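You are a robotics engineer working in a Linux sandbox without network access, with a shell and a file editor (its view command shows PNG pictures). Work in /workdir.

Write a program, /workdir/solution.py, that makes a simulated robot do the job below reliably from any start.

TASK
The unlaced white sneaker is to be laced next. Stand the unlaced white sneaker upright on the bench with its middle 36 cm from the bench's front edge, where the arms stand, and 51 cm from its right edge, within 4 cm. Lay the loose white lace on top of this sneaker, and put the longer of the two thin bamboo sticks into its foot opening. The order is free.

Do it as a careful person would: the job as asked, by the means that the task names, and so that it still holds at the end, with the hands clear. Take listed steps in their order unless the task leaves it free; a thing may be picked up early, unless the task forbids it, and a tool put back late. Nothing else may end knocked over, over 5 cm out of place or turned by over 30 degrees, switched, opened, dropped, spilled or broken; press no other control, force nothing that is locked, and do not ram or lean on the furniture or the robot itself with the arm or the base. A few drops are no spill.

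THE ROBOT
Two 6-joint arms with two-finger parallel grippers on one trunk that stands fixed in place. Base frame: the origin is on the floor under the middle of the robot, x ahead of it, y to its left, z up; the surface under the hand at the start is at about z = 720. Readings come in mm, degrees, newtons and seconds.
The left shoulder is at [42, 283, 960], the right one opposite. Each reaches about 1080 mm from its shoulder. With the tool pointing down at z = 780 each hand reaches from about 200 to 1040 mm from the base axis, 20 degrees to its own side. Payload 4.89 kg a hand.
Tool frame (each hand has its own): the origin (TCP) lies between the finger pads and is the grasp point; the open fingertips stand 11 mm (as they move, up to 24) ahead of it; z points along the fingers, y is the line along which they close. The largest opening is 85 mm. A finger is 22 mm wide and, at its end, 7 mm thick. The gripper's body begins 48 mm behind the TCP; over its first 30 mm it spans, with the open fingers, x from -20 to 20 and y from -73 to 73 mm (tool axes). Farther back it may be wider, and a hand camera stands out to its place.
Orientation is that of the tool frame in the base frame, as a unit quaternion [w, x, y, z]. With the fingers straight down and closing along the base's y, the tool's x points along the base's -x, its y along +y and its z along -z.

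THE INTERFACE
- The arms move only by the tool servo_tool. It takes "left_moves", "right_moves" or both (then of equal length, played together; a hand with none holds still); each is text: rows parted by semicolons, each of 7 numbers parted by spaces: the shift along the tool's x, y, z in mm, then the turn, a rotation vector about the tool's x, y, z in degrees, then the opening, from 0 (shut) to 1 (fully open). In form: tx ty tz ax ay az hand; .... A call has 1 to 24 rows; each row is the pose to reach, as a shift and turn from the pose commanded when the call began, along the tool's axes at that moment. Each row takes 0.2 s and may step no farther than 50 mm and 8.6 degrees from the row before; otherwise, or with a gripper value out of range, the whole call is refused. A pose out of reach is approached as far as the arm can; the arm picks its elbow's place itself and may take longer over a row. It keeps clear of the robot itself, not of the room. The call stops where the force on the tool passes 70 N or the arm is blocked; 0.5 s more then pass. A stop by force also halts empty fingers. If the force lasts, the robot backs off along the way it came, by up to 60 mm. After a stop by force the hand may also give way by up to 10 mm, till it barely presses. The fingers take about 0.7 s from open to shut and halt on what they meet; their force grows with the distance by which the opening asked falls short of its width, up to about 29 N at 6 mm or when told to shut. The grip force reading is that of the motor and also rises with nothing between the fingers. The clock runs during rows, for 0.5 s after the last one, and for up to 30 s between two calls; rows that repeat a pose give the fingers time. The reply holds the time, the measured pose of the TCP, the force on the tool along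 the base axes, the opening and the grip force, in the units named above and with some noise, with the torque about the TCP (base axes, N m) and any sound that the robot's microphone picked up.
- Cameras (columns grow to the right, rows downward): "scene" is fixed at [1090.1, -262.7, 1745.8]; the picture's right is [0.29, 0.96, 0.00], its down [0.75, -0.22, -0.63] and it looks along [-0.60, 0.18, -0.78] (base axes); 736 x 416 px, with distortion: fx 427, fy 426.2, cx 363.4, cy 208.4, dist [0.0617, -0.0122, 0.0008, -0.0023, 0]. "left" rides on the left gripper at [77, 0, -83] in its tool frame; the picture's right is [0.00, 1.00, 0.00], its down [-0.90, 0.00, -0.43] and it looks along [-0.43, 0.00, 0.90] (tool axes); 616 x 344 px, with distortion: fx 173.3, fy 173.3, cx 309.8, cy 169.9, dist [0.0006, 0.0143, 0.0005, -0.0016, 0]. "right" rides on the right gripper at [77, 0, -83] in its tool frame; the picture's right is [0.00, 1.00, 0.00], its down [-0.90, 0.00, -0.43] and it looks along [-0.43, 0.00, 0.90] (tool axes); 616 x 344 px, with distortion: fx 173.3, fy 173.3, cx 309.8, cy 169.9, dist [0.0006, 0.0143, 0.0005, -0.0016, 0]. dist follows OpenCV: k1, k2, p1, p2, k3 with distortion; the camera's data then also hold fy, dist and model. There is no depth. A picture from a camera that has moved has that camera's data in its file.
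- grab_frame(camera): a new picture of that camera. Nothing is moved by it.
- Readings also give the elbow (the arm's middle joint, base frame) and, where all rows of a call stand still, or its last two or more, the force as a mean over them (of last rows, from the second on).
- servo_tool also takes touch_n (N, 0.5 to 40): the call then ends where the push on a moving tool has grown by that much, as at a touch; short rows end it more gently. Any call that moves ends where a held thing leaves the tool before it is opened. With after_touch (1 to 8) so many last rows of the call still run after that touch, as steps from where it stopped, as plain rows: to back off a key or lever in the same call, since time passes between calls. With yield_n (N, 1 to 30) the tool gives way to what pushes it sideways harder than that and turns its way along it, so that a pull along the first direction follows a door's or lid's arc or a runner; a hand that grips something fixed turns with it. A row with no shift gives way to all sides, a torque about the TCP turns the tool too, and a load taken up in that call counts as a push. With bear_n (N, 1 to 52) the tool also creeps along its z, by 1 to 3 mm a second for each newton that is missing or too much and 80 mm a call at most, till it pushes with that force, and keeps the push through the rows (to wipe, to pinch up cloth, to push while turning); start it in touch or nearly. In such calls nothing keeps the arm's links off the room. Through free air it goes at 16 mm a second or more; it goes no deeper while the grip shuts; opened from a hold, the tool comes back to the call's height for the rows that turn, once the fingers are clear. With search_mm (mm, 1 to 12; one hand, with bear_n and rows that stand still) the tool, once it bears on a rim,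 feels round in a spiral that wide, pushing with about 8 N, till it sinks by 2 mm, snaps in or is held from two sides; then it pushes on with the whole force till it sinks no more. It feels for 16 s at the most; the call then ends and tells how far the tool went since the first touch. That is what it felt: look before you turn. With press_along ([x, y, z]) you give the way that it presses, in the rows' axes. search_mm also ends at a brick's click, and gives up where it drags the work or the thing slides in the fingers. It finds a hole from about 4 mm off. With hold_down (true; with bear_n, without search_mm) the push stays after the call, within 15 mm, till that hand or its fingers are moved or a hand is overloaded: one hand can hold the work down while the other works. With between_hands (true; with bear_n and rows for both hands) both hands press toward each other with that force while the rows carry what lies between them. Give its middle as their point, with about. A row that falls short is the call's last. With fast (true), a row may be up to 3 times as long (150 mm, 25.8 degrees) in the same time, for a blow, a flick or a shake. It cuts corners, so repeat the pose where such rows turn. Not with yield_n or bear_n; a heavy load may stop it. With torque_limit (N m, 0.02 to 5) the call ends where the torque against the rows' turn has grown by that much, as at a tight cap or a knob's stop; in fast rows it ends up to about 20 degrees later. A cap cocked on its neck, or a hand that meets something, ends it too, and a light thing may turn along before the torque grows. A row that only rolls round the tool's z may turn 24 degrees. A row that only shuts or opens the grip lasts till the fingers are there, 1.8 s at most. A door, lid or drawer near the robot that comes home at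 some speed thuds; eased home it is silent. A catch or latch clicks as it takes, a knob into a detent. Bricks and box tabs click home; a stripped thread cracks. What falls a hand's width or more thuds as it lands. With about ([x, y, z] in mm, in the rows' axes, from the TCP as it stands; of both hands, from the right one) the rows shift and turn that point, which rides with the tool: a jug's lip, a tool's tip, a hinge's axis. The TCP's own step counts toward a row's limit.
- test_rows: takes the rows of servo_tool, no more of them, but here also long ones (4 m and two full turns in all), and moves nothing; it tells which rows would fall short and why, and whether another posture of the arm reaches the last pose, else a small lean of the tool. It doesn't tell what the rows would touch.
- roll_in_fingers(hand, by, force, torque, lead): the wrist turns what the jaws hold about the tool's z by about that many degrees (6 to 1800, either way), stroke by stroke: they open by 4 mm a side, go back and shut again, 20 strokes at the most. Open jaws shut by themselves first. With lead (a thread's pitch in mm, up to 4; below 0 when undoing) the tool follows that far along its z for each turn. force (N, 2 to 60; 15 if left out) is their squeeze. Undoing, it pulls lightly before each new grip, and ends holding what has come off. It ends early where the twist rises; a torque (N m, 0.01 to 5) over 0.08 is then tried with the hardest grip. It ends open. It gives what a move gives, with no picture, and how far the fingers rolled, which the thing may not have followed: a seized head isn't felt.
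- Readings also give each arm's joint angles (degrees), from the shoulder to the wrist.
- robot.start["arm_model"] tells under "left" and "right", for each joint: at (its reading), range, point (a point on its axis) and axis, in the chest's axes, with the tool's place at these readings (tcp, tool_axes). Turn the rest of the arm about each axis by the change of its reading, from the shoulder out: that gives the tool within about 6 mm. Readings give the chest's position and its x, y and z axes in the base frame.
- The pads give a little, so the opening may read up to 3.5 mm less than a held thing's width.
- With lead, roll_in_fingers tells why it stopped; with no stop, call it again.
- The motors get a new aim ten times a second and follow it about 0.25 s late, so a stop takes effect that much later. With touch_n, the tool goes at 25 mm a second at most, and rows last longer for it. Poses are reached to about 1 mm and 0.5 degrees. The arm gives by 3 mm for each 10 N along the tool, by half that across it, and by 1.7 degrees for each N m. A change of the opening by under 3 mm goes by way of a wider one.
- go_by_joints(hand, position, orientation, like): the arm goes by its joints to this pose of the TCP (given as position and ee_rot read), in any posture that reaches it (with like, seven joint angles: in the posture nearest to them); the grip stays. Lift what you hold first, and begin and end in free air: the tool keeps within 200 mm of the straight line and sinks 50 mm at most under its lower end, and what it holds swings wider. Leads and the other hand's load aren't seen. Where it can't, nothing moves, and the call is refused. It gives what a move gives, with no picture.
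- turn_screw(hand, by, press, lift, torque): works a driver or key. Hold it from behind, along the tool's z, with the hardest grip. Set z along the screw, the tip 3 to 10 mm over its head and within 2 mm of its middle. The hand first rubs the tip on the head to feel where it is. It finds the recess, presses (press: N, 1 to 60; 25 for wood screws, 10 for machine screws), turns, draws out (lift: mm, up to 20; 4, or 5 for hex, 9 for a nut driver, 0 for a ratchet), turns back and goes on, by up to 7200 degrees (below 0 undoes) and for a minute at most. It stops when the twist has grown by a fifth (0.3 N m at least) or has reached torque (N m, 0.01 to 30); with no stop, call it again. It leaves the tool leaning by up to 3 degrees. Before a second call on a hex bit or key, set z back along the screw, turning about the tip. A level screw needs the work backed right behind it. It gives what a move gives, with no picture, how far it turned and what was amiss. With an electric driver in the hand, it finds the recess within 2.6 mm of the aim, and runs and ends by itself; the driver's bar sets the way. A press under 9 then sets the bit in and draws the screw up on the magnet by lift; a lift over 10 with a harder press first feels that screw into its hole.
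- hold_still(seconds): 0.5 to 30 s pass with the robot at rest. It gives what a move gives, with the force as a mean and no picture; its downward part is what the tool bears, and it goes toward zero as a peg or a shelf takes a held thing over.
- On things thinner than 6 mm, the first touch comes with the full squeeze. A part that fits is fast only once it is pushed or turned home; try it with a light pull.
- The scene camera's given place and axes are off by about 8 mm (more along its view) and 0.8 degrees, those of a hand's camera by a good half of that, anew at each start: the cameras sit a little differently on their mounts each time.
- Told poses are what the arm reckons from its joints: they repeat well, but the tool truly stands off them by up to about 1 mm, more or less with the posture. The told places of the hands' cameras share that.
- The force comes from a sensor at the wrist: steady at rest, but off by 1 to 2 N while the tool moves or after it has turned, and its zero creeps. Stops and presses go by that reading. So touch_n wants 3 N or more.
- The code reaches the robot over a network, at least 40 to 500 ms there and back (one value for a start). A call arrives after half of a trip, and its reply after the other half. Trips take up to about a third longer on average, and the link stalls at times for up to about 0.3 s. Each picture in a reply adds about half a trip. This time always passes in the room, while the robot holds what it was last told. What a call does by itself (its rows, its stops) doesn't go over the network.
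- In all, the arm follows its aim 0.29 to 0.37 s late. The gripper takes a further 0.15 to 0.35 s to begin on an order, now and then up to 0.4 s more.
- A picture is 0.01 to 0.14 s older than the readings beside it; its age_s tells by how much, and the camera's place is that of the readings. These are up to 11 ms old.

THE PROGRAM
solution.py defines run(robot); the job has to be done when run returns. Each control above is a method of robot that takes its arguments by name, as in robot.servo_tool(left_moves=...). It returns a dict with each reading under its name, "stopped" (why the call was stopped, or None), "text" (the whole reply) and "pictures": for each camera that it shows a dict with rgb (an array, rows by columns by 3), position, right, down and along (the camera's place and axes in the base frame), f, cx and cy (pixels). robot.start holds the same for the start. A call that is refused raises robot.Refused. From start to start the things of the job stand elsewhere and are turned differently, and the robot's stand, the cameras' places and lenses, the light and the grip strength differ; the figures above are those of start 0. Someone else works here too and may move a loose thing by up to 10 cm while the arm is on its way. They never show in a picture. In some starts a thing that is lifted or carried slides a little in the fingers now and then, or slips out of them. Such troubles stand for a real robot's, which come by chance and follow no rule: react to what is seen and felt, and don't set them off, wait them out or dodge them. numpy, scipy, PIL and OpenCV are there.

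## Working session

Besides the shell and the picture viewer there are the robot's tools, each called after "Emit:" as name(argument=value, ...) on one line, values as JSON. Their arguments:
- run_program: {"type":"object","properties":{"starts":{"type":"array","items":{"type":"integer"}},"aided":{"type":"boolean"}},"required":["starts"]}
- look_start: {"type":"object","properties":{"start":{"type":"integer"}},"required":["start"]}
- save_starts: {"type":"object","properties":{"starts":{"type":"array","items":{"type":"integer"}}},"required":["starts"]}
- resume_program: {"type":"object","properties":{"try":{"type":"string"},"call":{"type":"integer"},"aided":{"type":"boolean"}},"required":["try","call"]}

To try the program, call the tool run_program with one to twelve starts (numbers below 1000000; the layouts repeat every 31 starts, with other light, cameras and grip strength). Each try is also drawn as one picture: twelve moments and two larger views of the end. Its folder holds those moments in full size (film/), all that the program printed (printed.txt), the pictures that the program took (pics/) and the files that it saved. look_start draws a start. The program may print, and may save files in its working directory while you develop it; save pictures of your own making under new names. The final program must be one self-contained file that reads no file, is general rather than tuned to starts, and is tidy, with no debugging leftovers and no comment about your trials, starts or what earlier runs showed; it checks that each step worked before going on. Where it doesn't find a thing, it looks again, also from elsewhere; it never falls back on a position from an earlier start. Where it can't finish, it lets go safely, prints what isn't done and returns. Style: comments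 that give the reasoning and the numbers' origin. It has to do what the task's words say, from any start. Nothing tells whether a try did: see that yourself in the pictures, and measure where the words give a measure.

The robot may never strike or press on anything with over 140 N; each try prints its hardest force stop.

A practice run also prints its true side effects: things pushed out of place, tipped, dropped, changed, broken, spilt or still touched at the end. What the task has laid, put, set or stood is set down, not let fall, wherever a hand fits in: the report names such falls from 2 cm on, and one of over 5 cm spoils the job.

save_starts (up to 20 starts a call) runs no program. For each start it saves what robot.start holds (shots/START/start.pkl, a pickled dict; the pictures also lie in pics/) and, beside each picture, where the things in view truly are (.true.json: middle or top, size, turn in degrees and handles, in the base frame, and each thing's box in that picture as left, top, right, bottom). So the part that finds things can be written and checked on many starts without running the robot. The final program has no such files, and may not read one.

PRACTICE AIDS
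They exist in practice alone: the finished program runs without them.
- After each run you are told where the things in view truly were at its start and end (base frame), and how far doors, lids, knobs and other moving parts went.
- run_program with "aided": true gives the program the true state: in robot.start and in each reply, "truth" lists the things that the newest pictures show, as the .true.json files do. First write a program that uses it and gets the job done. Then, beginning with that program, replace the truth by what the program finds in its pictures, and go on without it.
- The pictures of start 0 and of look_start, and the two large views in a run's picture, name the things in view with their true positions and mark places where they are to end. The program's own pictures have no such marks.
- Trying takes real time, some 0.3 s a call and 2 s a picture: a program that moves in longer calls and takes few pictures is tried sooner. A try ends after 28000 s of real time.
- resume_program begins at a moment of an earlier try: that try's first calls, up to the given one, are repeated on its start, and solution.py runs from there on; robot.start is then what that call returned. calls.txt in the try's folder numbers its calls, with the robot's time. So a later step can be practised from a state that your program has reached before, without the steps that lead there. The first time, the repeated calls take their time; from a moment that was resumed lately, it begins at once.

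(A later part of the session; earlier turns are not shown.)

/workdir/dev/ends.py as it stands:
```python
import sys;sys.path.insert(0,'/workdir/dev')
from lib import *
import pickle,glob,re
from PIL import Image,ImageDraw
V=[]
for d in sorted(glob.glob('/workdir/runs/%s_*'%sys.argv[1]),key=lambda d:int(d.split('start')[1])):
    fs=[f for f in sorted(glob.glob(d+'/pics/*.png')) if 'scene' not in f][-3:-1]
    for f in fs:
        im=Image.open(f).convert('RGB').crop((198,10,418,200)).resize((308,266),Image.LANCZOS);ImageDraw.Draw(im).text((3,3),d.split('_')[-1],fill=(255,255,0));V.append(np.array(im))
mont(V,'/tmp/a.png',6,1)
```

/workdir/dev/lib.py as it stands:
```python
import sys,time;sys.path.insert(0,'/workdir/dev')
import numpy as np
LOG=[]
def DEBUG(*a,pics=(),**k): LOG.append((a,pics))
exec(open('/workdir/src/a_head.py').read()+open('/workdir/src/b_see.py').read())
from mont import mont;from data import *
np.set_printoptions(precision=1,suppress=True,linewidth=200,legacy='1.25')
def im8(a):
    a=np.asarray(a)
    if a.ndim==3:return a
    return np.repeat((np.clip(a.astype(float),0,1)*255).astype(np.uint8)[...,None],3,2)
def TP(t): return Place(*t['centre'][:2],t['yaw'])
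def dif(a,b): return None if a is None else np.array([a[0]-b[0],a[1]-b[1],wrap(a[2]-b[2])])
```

Emit:
run_program(starts=[187,209,212,214,186,188,189,190,191,192,193,194])

```text
start 187: the program ran to its end; ended at 251 s after 126 calls; force stops 0; side effects: none; picture: runs/038_start187/film.png
truly, at the start (base frame, mm): unlaced white sneaker middle [288.0, 253.0, 773.0], turned 47.0 degrees; workbench top [485.0, 30.0, 720.0], turned -90.0 degrees; white lace middle [301.0, -207.0, 727.0]; bamboo lacing stick middle [520.0, 175.0, 722.0], turned 65.0 degrees; striped lace middle [629.0, 347.0, 750.0]; beige skate shoe middle [900.0, 475.0, 867.0], turned 19.0 degrees; white sneaker middle [641.0, 295.0, 773.0], turned -54.0 degrees; beige skate shoe middle [880.0, 507.0, 777.0], turned 13.0 degrees; orange-heeled running shoe middle [941.0, 388.0, 849.0], turned 11.0 degrees
truly, at the end (base frame, mm): unlaced white sneaker middle [490.0, -65.0, 773.0], turned 90.0 degrees; workbench top [485.0, 30.0, 720.0], turned -90.0 degrees; white lace middle [494.0, -42.0, 802.0]; bamboo lacing stick middle [490.0, -137.0, 792.0], turned 90.0 degrees; cream polishing rag middle [672.0, -83.0, 726.0], its own corners [[593.0, -57.0, 723.0], [595.0, -58.0, 729.0], [744.0, -47.0, 729.0], [742.0, -44.0, 723.0]], 55% lying open; black canvas shoe middle [707.0, 18.0, 764.0], turned 169.0 degrees; shoe cleaner spray trigger middle [459.0, -481.0, 900.0], turned to -0.0 degrees (shut 0.0, open 20.0)
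truly, parts that move: shoe cleaner spray trigger turns from 0 (shut) to 20 (open) degrees: -0 at the start, -0 to -0 on the way, -0 at the end
Moving the sneaker.
Moving the sneaker.
Putting the stick in.
Laying the lace.
Done: the sneaker stands at its place, with the stick in it and the lace on top.
rounds 5

start 209: the program ran to its end; ended at 292 s after 151 calls; force stops 0; side effects: none; picture: runs/038_start209/film.png
truly, at the start (base frame, mm): unlaced white sneaker middle [312.0, 274.0, 773.0], turned 87.0 degrees; workbench top [585.0, 30.0, 720.0], turned -90.0 degrees; white lace middle [401.0, -207.0, 727.0]; bamboo lacing stick middle [620.0, 175.0, 722.0], turned 65.0 degrees
truly, at the end (base frame, mm): unlaced white sneaker middle [584.0, -73.0, 773.0], turned 90.0 degrees; white lace middle [588.0, -50.0, 803.0]; bamboo lacing stick middle [587.0, -147.0, 793.0], turned 91.0 degrees; cream polishing rag middle [772.0, -83.0, 726.0], its own corners [[693.0, -57.0, 723.0], [695.0, -58.0, 729.0], [844.0, -46.0, 729.0], [842.0, -44.0, 723.0]], 55% lying open; black canvas shoe middle [807.0, 19.0, 764.0], turned 169.0 degrees; shoe cleaner spray trigger middle [560.0, -481.0, 900.0], turned to -0.0 degrees (shut 0.0, open 20.0)
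truly, parts that move: shoe cleaner spray trigger turns from 0 (shut) to 20 (open) degrees: -0 at the start, -0 to -0 on the way, -0 at the end
Moving the sneaker.
Moving the sneaker.
It slipped out of the fingers.
Moving the sneaker.
Putting the stick in.
Laying the lace.
Done: the sneaker stands at its place, with the stick in it and the lace on top.
rounds 6

start 212: the program ran to its end; ended at 248 s after 111 calls; force stops 0; side effects: none; picture: runs/038_start212/film.png
truly, at the start (base frame, mm): unlaced white sneaker middle [273.0, 140.0, 773.0], turned -87.0 degrees; workbench top [535.0, -20.0, 720.0], turned -90.0 degrees; white lace middle [351.0, -257.0, 727.0]; bamboo lacing stick middle [570.0, 125.0, 722.0], turned 65.0 degrees; striped lace middle [679.0, 297.0, 750.0]; white sneaker middle [691.0, 245.0, 773.0], turned -54.0 degrees; beige skate shoe middle [950.0, 425.0, 867.0], turned 19.0 degrees; blue palm brush middle [849.0, 232.0, 735.0], turned -65.0 degrees; orange-heeled running shoe middle [991.0, 338.0, 849.0], turned 11.0 degrees; beige skate shoe middle [930.0, 457.0, 777.0], turned 13.0 degrees; orange-heeled running shoe middle [955.0, 372.0, 771.0], turned 7.0 degrees; shoe cleaner spray trigger middle [509.0, -531.0, 900.0], turned to -0.0 degrees (shut 0.0, open 20.0); black lace middle [881.0, 161.0, 742.0]; short bamboo stick middle [907.0, 230.0, 722.0], turned 84.0 degrees; black lace middle [887.0, 176.0, 730.0]; cream polishing rag middle [722.0, -133.0, 726.0], its own corners [[643.0, -107.0, 723.0], [645.0, -108.0, 729.0], [794.0, -97.0, 729.0], [792.0, -94.0, 723.0]], 55% lying open
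truly, at the end (base frame, mm): unlaced white sneaker middle [540.0, -120.0, 773.0], turned 89.0 degrees; workbench top [535.0, -20.0, 720.0], turned -90.0 degrees; white lace middle [544.0, -96.0, 803.0]; bamboo lacing stick middle [541.0, -195.0, 793.0], turned 90.0 degrees; cream polishing rag middle [722.0, -133.0, 726.0], its own corners [[643.0, -107.0, 723.0], [645.0, -108.0, 729.0], [794.0, -97.0, 729.0], [792.0, -94.0, 723.0]], 55% lying open; black canvas shoe middle [757.0, -32.0, 764.0], turned 169.0 degrees; shoe cleaner spray trigger middle [509.0, -531.0, 900.0], turned to -0.0 degrees (shut 0.0, open 20.0)
truly, parts that move: shoe cleaner spray trigger turns from 0 (shut) to 20 (open) degrees: -0 at the start, -0 to -0 on the way, -0 at the end
Moving the sneaker.
Putting the stick in.
Laying the lace.
Done: the sneaker stands at its place, with the stick in it and the lace on top.
rounds 4

start 214: the program ran to its end; ended at 200 s after 109 calls; force stops 0; side effects: none; picture: runs/038_start214/film.png
truly, at the start (base frame, mm): unlaced white sneaker middle [337.0, 218.0, 773.0], turned 1.0 degrees; workbench top [485.0, 30.0, 720.0], turned -90.0 degrees; white lace middle [301.0, -207.0, 727.0]; bamboo lacing stick middle [520.0, 175.0, 722.0], turned 65.0 degrees; cream polishing rag middle [672.0, -83.0, 726.0], its own corners [[593.0, -57.0, 723.0], [595.0, -58.0, 729.0], [744.0, -47.0, 729.0], [742.0, -44.0, 723.0]], 55% lying open; black canvas shoe middle [707.0, 18.0, 764.0], turned 169.0 degrees; black canvas shoe middle [769.0, 110.0, 764.0], turned -6.0 degrees; striped lace middle [629.0, 347.0, 750.0]; white sneaker middle [641.0, 295.0, 773.0], turned -54.0 degrees; brown dusting brush middle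 [655.0, -335.0, 737.0], turned -2.0 degrees
truly, at the end (base frame, mm): unlaced white sneaker middle [480.0, -73.0, 773.0], turned 90.0 degrees; white lace middle [484.0, -50.0, 804.0]; bamboo lacing stick middle [481.0, -146.0, 792.0], turned 91.0 degrees; cream polishing rag middle [672.0, -83.0, 726.0], its own corners [[593.0, -57.0, 723.0], [595.0, -58.0, 729.0], [744.0, -47.0, 729.0], [742.0, -44.0, 723.0]], 55% lying open; black canvas shoe middle [707.0, 18.0, 764.0], turned 169.0 degrees; shoe cleaner spray trigger middle [459.0, -481.0, 900.0], turned to -0.0 degrees (shut 0.0, open 20.0)
truly, parts that move: shoe cleaner spray trigger turns from 0 (shut) to 20 (open) degrees: -0 at the start, -0 to -0 on the way, -0 at the end
Moving the sneaker.
Putting the stick in.
Laying the lace.
Done: the sneaker stands at its place, with the stick in it and the lace on top.
rounds 4

start 186: the program ran to its end; ended at 244 s after 144 calls; force stops 0; side effects: none; picture: runs/038_start186/film.png
truly, at the start (base frame, mm): unlaced white sneaker middle [317.0, 56.0, 773.0], turned -42.0 degrees; workbench top [535.0, -20.0, 720.0], turned -90.0 degrees; white lace middle [351.0, -257.0, 727.0]; bamboo lacing stick middle [570.0, 125.0, 722.0], turned 65.0 degrees; shoe cleaner spray trigger middle [509.0, -531.0, 900.0], turned to -0.0 degrees (shut 0.0, open 20.0); white sneaker middle [691.0, 245.0, 773.0], turned -54.0 degrees; striped lace middle [679.0, 297.0, 750.0]; sponge middle [550.0, -450.0, 736.0]; cream polishing rag middle [722.0, -133.0, 726.0], its own corners [[643.0, -107.0, 723.0], [645.0, -108.0, 729.0], [794.0, -97.0, 729.0], [792.0, -94.0, 723.0]], 55% lying open; brown dusting brush middle [705.0, -385.0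, 737.0], turned -2.0 degrees; shoe cleaner spray middle [520.0, -560.0, 832.0], turned -70.0 degrees
truly, at the end (base frame, mm): unlaced white sneaker middle [531.0, -114.0, 773.0], turned 90.0 degrees; workbench top [535.0, -20.0, 720.0], turned -90.0 degrees; white lace middle [535.0, -90.0, 802.0]; bamboo lacing stick middle [533.0, -190.0, 793.0], turned 90.0 degrees; cream polishing rag middle [722.0, -133.0, 726.0], its own corners [[643.0, -107.0, 723.0], [645.0, -108.0, 729.0], [794.0, -97.0, 729.0], [792.0, -94.0, 723.0]], 55% lying open; black canvas shoe middle [757.0, -32.0, 764.0], turned 169.0 degrees; shoe cleaner spray trigger middle [509.0, -531.0, 900.0], turned to -0.0 degrees (shut 0.0, open 20.0)
truly, parts that move: shoe cleaner spray trigger turns from 0 (shut) to 20 (open) degrees: -0 at the start, -0 to -0 on the way, -0 at the end
Moving the sneaker.
It slipped out of the fingers.
It slipped out of the fingers.
Moving the sneaker.
Putting the stick in.
It slipped out of the fingers.
Putting the stick in.
Laying the lace.
Done: the sneaker stands at its place, with the stick in it and the lace on top.
rounds 6

start 188: the program ran to its end; ended at 183 s after 101 calls; force stops 0; side effects: none; picture: runs/038_start188/film.png
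truly, at the start (base frame, mm): unlaced white sneaker middle [329.0, 18.0, 773.0], turned -43.0 degrees; workbench top [535.0, -20.0, 720.0], turned -90.0 degrees; white lace middle [351.0, -257.0, 727.0]; bamboo lacing stick middle [570.0, 125.0, 722.0], turned 65.0 degrees; shoe cleaner spray trigger middle [509.0, -531.0, 900.0], turned to -0.0 degrees (shut 0.0, open 20.0); white sneaker middle [691.0, 245.0, 773.0], turned -54.0 degrees; striped lace middle [679.0, 297.0, 750.0]; shoe cleaner spray middle [520.0, -560.0, 832.0], turned -70.0 degrees; sponge middle [550.0, -450.0, 736.0]; brown dusting brush middle [705.0, -385.0, 737.0], turned -2.0 degrees
truly, at the end (base frame, mm): unlaced white sneaker middle [527.0, -118.0, 773.0], turned 89.0 degrees; workbench top [535.0, -20.0, 720.0], turned -90.0 degrees; white lace middle [531.0, -93.0, 803.0]; bamboo lacing stick middle [528.0, -191.0, 792.0], turned 90.0 degrees; cream polishing rag middle [722.0, -133.0, 726.0], its own corners [[643.0, -107.0, 723.0], [645.0, -108.0, 729.0], [794.0, -97.0, 729.0], [792.0, -94.0, 723.0]], 55% lying open; black canvas shoe middle [757.0, -32.0, 764.0], turned 169.0 degrees; shoe cleaner spray trigger middle [509.0, -531.0, 900.0], turned to -0.0 degrees (shut 0.0, open 20.0)
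truly, parts that move: shoe cleaner spray trigger turns from 0 (shut) to 20 (open) degrees: -0 at the start, -0 to -0 on the way, -0 at the end
Moving the sneaker.
Putting the stick in.
Laying the lace.
Done: the sneaker stands at its place, with the stick in it and the lace on top.
rounds 4

start 189: the program ran to its end; ended at 186 s after 106 calls; force stops 0; side effects: none; picture: runs/038_start189/film.png
truly, at the start (base frame, mm): unlaced white sneaker middle [326.0, 32.0, 773.0], turned 91.0 degrees; workbench top [485.0, -70.0, 720.0], turned -90.0 degrees; white lace middle [301.0, -307.0, 727.0]; bamboo lacing stick middle [520.0, 75.0, 722.0], turned 65.0 degrees; shoe cleaner spray trigger middle [460.0, -581.0, 900.0], turned to -0.0 degrees (shut 0.0, open 20.0); brown dusting brush middle [655.0, -435.0, 737.0], turned -2.0 degrees; shoe cleaner spray middle [470.0, -610.0, 832.0], turned -70.0 degrees; pale buffing brush middle [595.0, -560.0, 737.0], turned -95.0 degrees; sponge middle [500.0, -500.0, 736.0]; black polishing brush middle [670.0, -565.0, 737.0], turned -86.0 degrees; lid of the black polish middle [765.0, -500.0, 735.0], turned -90.0 degrees; lid of the clear polish middle [760.0, -610.0, 735.0], turned -90.0 degrees; white sneaker middle [641.0, 195.0, 773.0], turned -54.0 degrees; tin of clear polish middle [760.0, -610.0, 730.0], turned -90.0 degrees
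truly, at the end (base frame, mm): unlaced white sneaker middle [482.0, -165.0, 773.0], turned 89.0 degrees; workbench top [485.0, -70.0, 720.0], turned -90.0 degrees; white lace middle [474.0, -144.0, 803.0]; bamboo lacing stick middle [483.0, -237.0, 792.0], turned 90.0 degrees; cream polishing rag middle [672.0, -183.0, 726.0], its own corners [[593.0, -157.0, 723.0], [595.0, -158.0, 729.0], [744.0, -146.0, 729.0], [742.0, -144.0, 723.0]], 55% lying open; black canvas shoe middle [707.0, -81.0, 764.0], turned 169.0 degrees; shoe cleaner spray trigger middle [460.0, -581.0, 900.0], turned to -0.0 degrees (shut 0.0, open 20.0)
truly, parts that move: shoe cleaner spray trigger turns from 0 (shut) to 20 (open) degrees: -0 at the start, -0 to -0 on the way, -0 at the end
Moving the sneaker.
Putting the stick in.
Laying the lace.
Done: the sneaker stands at its place, with the stick in it and the lace on top.
rounds 4

start 190: the program ran to its end; ended at 193 s after 101 calls; force stops 0; side effects: none; picture: runs/038_start190/film.png
truly, at the start (base frame, mm): unlaced white sneaker middle [458.0, 27.0, 773.0], turned 93.0 degrees; workbench top [585.0, -20.0, 720.0], turned -90.0 degrees; white lace middle [401.0, -257.0, 727.0]; bamboo lacing stick middle [620.0, 125.0, 722.0], turned 65.0 degrees; shoe cleaner spray trigger middle [559.0, -531.0, 900.0], turned to -0.0 degrees (shut 0.0, open 20.0); shoe cleaner spray middle [570.0, -560.0, 832.0], turned -70.0 degrees; brown dusting brush middle [755.0, -385.0, 737.0], turned -2.0 degrees; pale buffing brush middle [695.0, -510.0, 737.0], turned -95.0 degrees; sponge middle [600.0, -450.0, 736.0]; black polishing brush middle [770.0, -515.0, 737.0], turned -86.0 degrees; lid of the black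 polish middle [865.0, -450.0, 735.0], turned -90.0 degrees; tin of black polish middle [865.0, -450.0, 730.0], turned -90.0 degrees; lid of the clear polish middle [860.0, -560.0, 735.0], turned -90.0 degrees; tin of clear polish middle [860.0, -560.0, 730.0], turned -90.0 degrees; white sneaker middle [741.0, 245.0, 773.0], turned -54.0 degrees; striped lace middle [729.0, 297.0, 750.0]
truly, at the end (base frame, mm): unlaced white sneaker middle [571.0, -119.0, 773.0], turned 89.0 degrees; workbench top [585.0, -20.0, 720.0], turned -90.0 degrees; white lace middle [575.0, -92.0, 802.0]; bamboo lacing stick middle [573.0, -192.0, 792.0], turned 90.0 degrees; cream polishing rag middle [772.0, -133.0, 726.0], its own corners [[693.0, -107.0, 723.0], [695.0, -108.0, 729.0], [844.0, -97.0, 729.0], [842.0, -94.0, 723.0]], 55% lying open; black canvas shoe middle [807.0, -32.0, 764.0], turned 169.0 degrees; shoe cleaner spray trigger middle [559.0, -531.0, 900.0], turned to -0.0 degrees (shut 0.0, open 20.0)
truly, parts that move: shoe cleaner spray trigger turns from 0 (shut) to 20 (open) degrees: -0 at the start, -0 to -0 on the way, -0 at the end
Moving the sneaker.
Putting the stick in.
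Laying the lace.
Done: the sneaker stands at its place, with the stick in it and the lace on top.
rounds 4

start 191: the program ran to its end; ended at 228 s after 121 calls; force stops 0; side effects: none; picture: runs/038_start191/film.png
truly, at the start (base frame, mm): unlaced white sneaker middle [335.0, 14.0, 773.0], turned -87.0 degrees; workbench top [485.0, -20.0, 720.0], turned -90.0 degrees; white lace middle [301.0, -257.0, 727.0]; bamboo lacing stick middle [520.0, 125.0, 722.0], turned 65.0 degrees; white sneaker middle [641.0, 245.0, 773.0], turned -54.0 degrees; striped lace middle [629.0, 297.0, 750.0]; shoe cleaner spray trigger middle [459.0, -531.0, 900.0], turned to -0.0 degrees (shut 0.0, open 20.0); cream polishing rag middle [672.0, -133.0, 726.0], its own corners [[593.0, -107.0, 723.0], [595.0, -108.0, 729.0], [744.0, -97.0, 729.0], [742.0, -94.0, 723.0]], 55% lying open; brown dusting brush middle [655.0, -385.0, 737.0], turned -2.0 degrees; black canvas shoe middle [768.0, 60.0, 764.0], turned -6.0 degrees; sponge middle [500.0, -450.0, 736.0]; blue palm brush middle [799.0, 232.0, 735.0], turned -65.0 degrees; black canvas shoe middle [707.0, -32.0, 764.0], turned 169.0 degrees; black lace middle [831.0, 161.0, 742.0]
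truly, at the end (base frame, mm): unlaced white sneaker middle [479.0, -118.0, 773.0], turned 90.0 degrees; workbench top [485.0, -20.0, 720.0], turned -90.0 degrees; white lace middle [484.0, -95.0, 802.0]; bamboo lacing stick middle [482.0, -194.0, 793.0], turned 90.0 degrees; cream polishing rag middle [672.0, -133.0, 726.0], its own corners [[593.0, -107.0, 723.0], [595.0, -108.0, 729.0], [744.0, -97.0, 729.0], [742.0, -94.0, 723.0]], 55% lying open; black canvas shoe middle [707.0, -32.0, 764.0], turned 169.0 degrees; shoe cleaner spray trigger middle [459.0, -531.0, 900.0], turned to -0.0 degrees (shut 0.0, open 20.0)
truly, parts that move: shoe cleaner spray trigger turns from 0 (shut) to 20 (open) degrees: -0 at the start, -0 to -0 on the way, -0 at the end
Moving the sneaker.
Moving the sneaker.
Putting the stick in.
Laying the lace.
Done: the sneaker stands at its place, with the stick in it and the lace on top.
rounds 5

start 192: the program ran to its end; ended at 259 s after 144 calls; force stops 0; side effects: none; picture: runs/038_start192/film.png
truly, at the start (base frame, mm): unlaced white sneaker middle [427.0, 23.0, 773.0], turned 90.0 degrees; workbench top [485.0, -20.0, 720.0], turned -90.0 degrees; white lace middle [301.0, -257.0, 727.0]; bamboo lacing stick middle [520.0, 125.0, 722.0], turned 65.0 degrees; shoe cleaner spray trigger middle [459.0, -531.0, 900.0], turned to -0.0 degrees (shut 0.0, open 20.0); brown dusting brush middle [655.0, -385.0, 737.0], turned -2.0 degrees; sponge middle [500.0, -450.0, 736.0]; cream polishing rag middle [672.0, -133.0, 726.0], its own corners [[593.0, -107.0, 723.0], [595.0, -108.0, 729.0], [744.0, -97.0, 729.0], [742.0, -94.0, 723.0]], 55% lying open; shoe cleaner spray middle [470.0, -560.0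, 832.0], turned -70.0 degrees; pale buffing brush middle [595.0, -510.0, 737.0], turned -95.0 degrees; white sneaker middle [641.0, 245.0, 773.0], turned -54.0 degrees; striped lace middle [629.0, 297.0, 750.0]; black polishing brush middle [670.0, -515.0, 737.0], turned -86.0 degrees; lid of the black polish middle [765.0, -450.0, 735.0], turned -90.0 degrees; tin of black polish middle [765.0, -450.0, 730.0], turned -90.0 degrees; black canvas shoe middle [707.0, -32.0, 764.0], turned 169.0 degrees
truly, at the end (base frame, mm): unlaced white sneaker middle [484.0, -122.0, 773.0], turned 89.0 degrees; workbench top [485.0, -20.0, 720.0], turned -90.0 degrees; white lace middle [487.0, -99.0, 803.0]; bamboo lacing stick middle [483.0, -197.0, 793.0], turned -90.0 degrees; cream polishing rag middle [672.0, -133.0, 726.0], its own corners [[593.0, -107.0, 723.0], [595.0, -108.0, 729.0], [744.0, -97.0, 729.0], [742.0, -94.0, 723.0]], 55% lying open; black canvas shoe middle [707.0, -32.0, 764.0], turned 169.0 degrees; shoe cleaner spray trigger middle [459.0, -531.0, 900.0], turned to -0.0 degrees (shut 0.0, open 20.0)
truly, parts that move: shoe cleaner spray trigger turns from 0 (shut) to 20 (open) degrees: -0 at the start, -0 to -0 on the way, -0 at the end
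Moving the sneaker.
Putting the stick in.
It slipped out of the fingers.
Putting the stick in.
It slipped out of the fingers.
Putting the stick in.
Laying the lace.
Done: the sneaker stands at its place, with the stick in it and the lace on top.
rounds 6

start 193: the program ran to its end; ended at 195 s after 101 calls; force stops 0; side effects: none; picture: runs/038_start193/film.png
truly, at the start (base frame, mm): unlaced white sneaker middle [357.0, 151.0, 773.0], turned 93.0 degrees; workbench top [535.0, 30.0, 720.0], turned -90.0 degrees; white lace middle [351.0, -207.0, 727.0]; bamboo lacing stick middle [570.0, 175.0, 722.0], turned 65.0 degrees; shoe cleaner spray trigger middle [509.0, -481.0, 900.0], turned to -0.0 degrees (shut 0.0, open 20.0); cream polishing rag middle [722.0, -83.0, 726.0], its own corners [[643.0, -57.0, 723.0], [645.0, -58.0, 729.0], [794.0, -47.0, 729.0], [792.0, -44.0, 723.0]], 55% lying open; brown dusting brush middle [705.0, -335.0, 737.0], turned -2.0 degrees; black canvas shoe middle [757.0, 18.0, 764.0], turned 169.0 degrees; sponge middle [550.0, -400.0, 736.0]; striped lace middle [679.0, 347.0, 750.0]; white sneaker middle [691.0, 295.0, 773.0], turned -54.0 degrees
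truly, at the end (base frame, mm): unlaced white sneaker middle [529.0, -72.0, 773.0], turned 89.0 degrees; workbench top [535.0, 30.0, 720.0], turned -90.0 degrees; white lace middle [533.0, -46.0, 804.0]; bamboo lacing stick middle [530.0, -143.0, 791.0], turned 90.0 degrees; cream polishing rag middle [722.0, -83.0, 726.0], its own corners [[643.0, -57.0, 723.0], [645.0, -58.0, 729.0], [794.0, -47.0, 729.0], [792.0, -44.0, 723.0]], 55% lying open; black canvas shoe middle [757.0, 18.0, 764.0], turned 169.0 degrees; shoe cleaner spray trigger middle [509.0, -481.0, 900.0], turned to -0.0 degrees (shut 0.0, open 20.0)
truly, parts that move: shoe cleaner spray trigger turns from 0 (shut) to 20 (open) degrees: -0 at the start, -0 to -0 on the way, -0 at the end
Moving the sneaker.
Putting the stick in.
Laying the lace.
Done: the sneaker stands at its place, with the stick in it and the lace on top.
rounds 4

start 194: the program ran to its end; ended at 179 s after 101 calls; force stops 0; side effects: none; picture: runs/038_start194/film.png
truly, at the start (base frame, mm): unlaced white sneaker middle [389.0, 47.0, 773.0], turned 139.0 degrees; workbench top [585.0, -20.0, 720.0], turned -90.0 degrees; white lace middle [401.0, -257.0, 727.0]; bamboo lacing stick middle [620.0, 125.0, 722.0], turned 65.0 degrees; shoe cleaner spray trigger middle [559.0, -531.0, 900.0], turned to -0.0 degrees (shut 0.0, open 20.0); sponge middle [600.0, -450.0, 736.0]; cream polishing rag middle [772.0, -133.0, 726.0], its own corners [[693.0, -107.0, 723.0], [695.0, -108.0, 729.0], [844.0, -97.0, 729.0], [842.0, -94.0, 723.0]], 55% lying open
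truly, at the end (base frame, mm): unlaced white sneaker middle [586.0, -121.0, 773.0], turned 90.0 degrees; workbench top [585.0, -20.0, 720.0], turned -90.0 degrees; white lace middle [590.0, -95.0, 803.0]; bamboo lacing stick middle [588.0, -195.0, 792.0], turned 91.0 degrees; cream polishing rag middle [772.0, -133.0, 726.0], its own corners [[693.0, -107.0, 723.0], [695.0, -108.0, 729.0], [844.0, -97.0, 729.0], [842.0, -94.0, 723.0]], 55% lying open; black canvas shoe middle [807.0, -32.0, 764.0], turned 169.0 degrees; shoe cleaner spray trigger middle [559.0, -531.0, 900.0], turned to -0.0 degrees (shut 0.0, open 20.0)
truly, parts that move: shoe cleaner spray trigger turns from 0 (shut) to 20 (open) degrees: -0 at the start, -0 to -0 on the way, -0 at the end
Moving the sneaker.
Putting the stick in.
Laying the lace.
Done: the sneaker stands at its place, with the stick in it and the lace on top.
rounds 4
```

```bash
cd /workdir && python3 dev/margins.py 038 | cut -c1-220; python3 dev/ends.py 038; for n in 186 187 191 209; do echo == $n; grep -v '^cand\|^loops\|^IN\|PIC' runs/038_start$n/log.txt | sed -n '/^SPOT/,/^STATE/p' | sed '/^STATE/q' | cut -c1-150; done
```

```text
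bench tries 1(038_186) 1(038_187) 1(038_188) .. 1 .. 1(038_209) 1(038_212) 1(038_214)
first cand 0.594(038_192) 0.719(038_191) 0.72(038_186) .. 0.785 .. 0.809(038_194) 0.83(038_209) 0.858(038_187)
first pics 5(038_186) 5(038_187) 5(038_188) .. 5 .. 5(038_209) 5(038_212) 5(038_214)
bare 0.021(038_188) 0.026(038_187) 0.026(038_212) .. 0.028 .. 0.033(038_191) 0.033(038_209) 0.034(038_192)
mount rms 0.348(038_186) 0.363(038_191) 0.391(038_212) .. 0.465 .. 0.525(038_194) 0.591(038_212) 0.65(038_192)
mount shift 0.7(038_191) 1.8(038_186) 2.5(038_189) .. 4.5 .. 7.1(038_187) 12.1(038_212) 12.2(038_192)
pics to grip 3(038_186) 3(038_186) 3(038_186) .. 3 .. 3(038_212) 3(038_214) 3(038_214)
line 0.2(038_192) 0.21(038_190) 0.22(038_189) .. 0.27 .. 0.34(038_193) 0.35(038_214) 0.37(038_187)
len 164(038_189) 165(038_191) 165(038_194) .. 173 .. 174(038_212) 175(038_209) 176(038_191)
lace thick 0.387(038_189) 0.416(038_191) 0.42(038_187) .. 0.432 .. 0.469(038_187) 0.47(038_209) 0.473(038_193)
lace area 2888(038_189) 3108(038_190) 3108(038_192) .. 3636.0 .. 3976(038_187) 4000(038_214) 4112(038_212)
== 186
SPOT [393.5 -39.7 720. ] 165.302
  r t25.6 [280.5  88.2 914.2] y-42 p0 w85.2 F[ 1.1 -0.8 -1. ] 
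TRACK Place(x=317.091, y=53.441, yaw=-41.598)
  r t27.6 [283.   82.8 858.8] y-42 p-0 w85.2 F[ 1.  -1.4 -0.8] 
  r t31.5 [283.   82.5 784. ] y-42 p-0 w85.2 F[ 0.5  0.4 -0.3] 
  r t34.0 [283.   82.1 784.2] y-42 p-0 w73.9 F[-0.3  0.1  0.9] 
  r t35.9 [282.9  82.4 822.2] y-42 p-0 w73.9 F[ 0.3  0.  -3.4] 
  r t38.2 [359.3 -10.1 822.1] y-42 p-0 w73.9 F[ 0.6  0.5 -3.2] 
  r t41.1 [355.4 -62.4 822.9] y30 p-0 w69.1 F[-1.   3.1  2.2] stopped in row 11 (right hand): the held thing left the tool; the commanded pose is now 
  r t42.5 [355.9 -63.9 818.9] y30 p-0 w67.9 F[0.5 0.  0. ] stopped in row 4 (right hand): the force on the tool changed by as much as was asked; the c
  r t43.8 [356.5 -63.2 817.1] y30 p-0 w69.1 F[ 1.1 -0.2 -0.1] stopped in row 4 (right hand): the held thing left the tool; the commanded pose is now t
  r t45.2 [356.6 -63.3 817.3] y29 p-0 w68.9 F[0.  0.7 0.6] stopped in row 4 (right hand): the force on the tool changed by as much as was asked; the c
  r t46.7 [356.7 -63.3 817.3] y30 p-0 w85.2 F[-0.1  0.2 -0.2] 
  r t48.4 [356.2 -64.3 910.1] y30 p-0 w85.2 F[-0.3  0.6 -0.6] 
  r t50.1 [378.9 -46.9 992.7] y35 p-17 w85.2 F[ 0.4  0.3 -0.1] 
  r t53.5 [ 496.3 -121.3  940.1] y-35 p27 w85.2 F[ 0.8 -1.7 -2. ] 
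MEASURE [Place(x=396.833, y=-48.998, yaw=17.125), Place(x=396.397, y=-49.860, yaw=17.164)]
ON [0.025, 0.017]
STATE Place(x=396.397, y=-49.860, yaw=17.164) ["the sneaker isn't at its place", "the stick isn't in the foot opening", "the lace isn't on the sneaker
== 187
SPOT [320.6  53.7 720. ] 164.711
  l t39.3 [255.3 214.9 912.9] y-132 p-0 w85.3 F[ 0.2  1.3 -0.3] 
TRACK Place(x=286.784, y=250.901, yaw=48.144)
  l t42.2 [257.2 217.2 859.6] y-132 p0 w85.3 F[0.3 0.8 0.1] 
  l t44.6 [258.1 217.4 831.4] y-132 p0 w85.3 F[ 0.1 -0.1 -0.5] stopped in row 8 (left hand): the force on the tool changed by as much as was asked; th
  l t45.9 [258.  217.1 831.1] y-132 p0 w85.7 F[1.5 2.3 2.1] stopped in row 3 (left hand): the force on the tool changed by as much as was asked; the c
  l t47.7 [257.5 217.4 910.1] y-132 p0 w85.3 F[ 0.3  0.2 -0.6] 
  l t51.6 [392.3 165.1 940. ] y-35 p27 w85.3 F[-2.4  0.1  0.2] 
  l t55.5 [274.  239.7 992.8] y35 p-17 w85.3 F[ 0.5 -0.5  1.2] 
MEASURE [Place(x=310.300, y=199.474, yaw=40.312), Place(x=310.612, y=199.163, yaw=40.716)]
ON [0.022, 0.030]
STATE Place(x=310.612, y=199.163, yaw=40.716) ["the sneaker isn't at its place", "the stick isn't in the foot opening", "the lace isn't on the sneaker
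== 191
SPOT [355.3 -56.8 720. ] 165.075
  r t29.9 [330.1  57.9 913.6] y-87 p-0 w85.1 F[ 0.6 -0.1 -0.2] 
TRACK Place(x=332.777, y=12.235, yaw=-87.031)
  r t32.5 [329.8  57.2 859.5] y-87 p0 w85.1 F[ 0.9 -0.9  0.3] 
  r t36.8 [329.4  57.1 783.5] y-87 p-0 w85.1 F[-0.5  0.6  0. ] 
  r t38.9 [329.3  57.1 783.5] y-87 p-0 w66.3 F[-0.   0.5 -0.1] 
  r t40.6 [329.3  57.1 783.5] y-87 p-0 w85.1 F[-0.3  0.8 -0.2] 
  r t42.9 [329.3  56.7 909.9] y-87 p-0 w85.1 F[ 0.2  0.5 -0.6] 
  r t45.7 [443.4 -55.9 941. ] y-35 p27 w85.1 F[-1.4  2.6 -0.7] 
  r t49.5 [326.9  18.6 992.1] y35 p-17 w85.1 F[ 0.8  0.7 -0.1] 
MEASURE [Place(x=389.240, y=-17.818, yaw=-87.333), Place(x=389.345, y=-17.623, yaw=-88.180)]
ON [0.024, 0.022]
STATE Place(x=389.345, y=-17.623, yaw=-88.180) ["the sneaker isn't at its place", "the stick isn't in the foot opening", "the lace isn't on the sneake
== 209
SPOT [417.1 106.5 720. ] 168.002
  l t37.1 [312.8 228.1 913.4] y-91 p-0 w85.2 F[ 3.5  3.8 -1. ] 
TRACK Place(x=312.842, y=272.075, yaw=87.677)
  l t39.8 [312.3 227.5 859.3] y-92 p0 w85.2 F[ 3.   3.6 -0.7] 
  l t43.8 [312.2 227.7 792.4] y-92 p0 w85.2 F[ 0.8 -0.2 -0.8] stopped in row 16 (left hand): the force on the tool changed by as much as was asked; th
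  l t45.1 [312.6 226.7 790.6] y-92 p0 w85.2 F[ 0.  -0.3  0.6] stopped in row 3 (left hand): the force on the tool changed by as much as was asked; the
  l t46.6 [312.9 227.1 787.1] y-92 p0 w85.2 F[-0.5 -0.2 -0.3] stopped in row 3 (left hand): the force on the tool changed by as much as was asked; the
  l t48.0 [313.  226.9 785.8] y-92 p1 w85.2 F[ 1.1  0.4 -0.1] stopped in row 2 (left hand): the force on the tool changed by as much as was asked; the
  l t50.0 [312.4 227.1 910.2] y-92 p1 w85.2 F[ 1.   0.3 -0.4] 
  l t52.9 [424.4 184.2 940.4] y-35 p27 w85.2 F[-1.1 -1.6  0.3] 
  l t56.6 [306.9 257.8 993.2] y35 p-17 w85.2 F[-3.6 -4.8  1.4] 
MEASURE [Place(x=312.941, y=211.781, yaw=88.255), Place(x=312.771, y=211.276, yaw=88.604)]
ON [0.021, 0.024]
STATE Place(x=312.771, y=211.276, yaw=88.604) ["the sneaker isn't at its place", "the stick isn't in the foot opening", "the lace isn't on the sneaker
```

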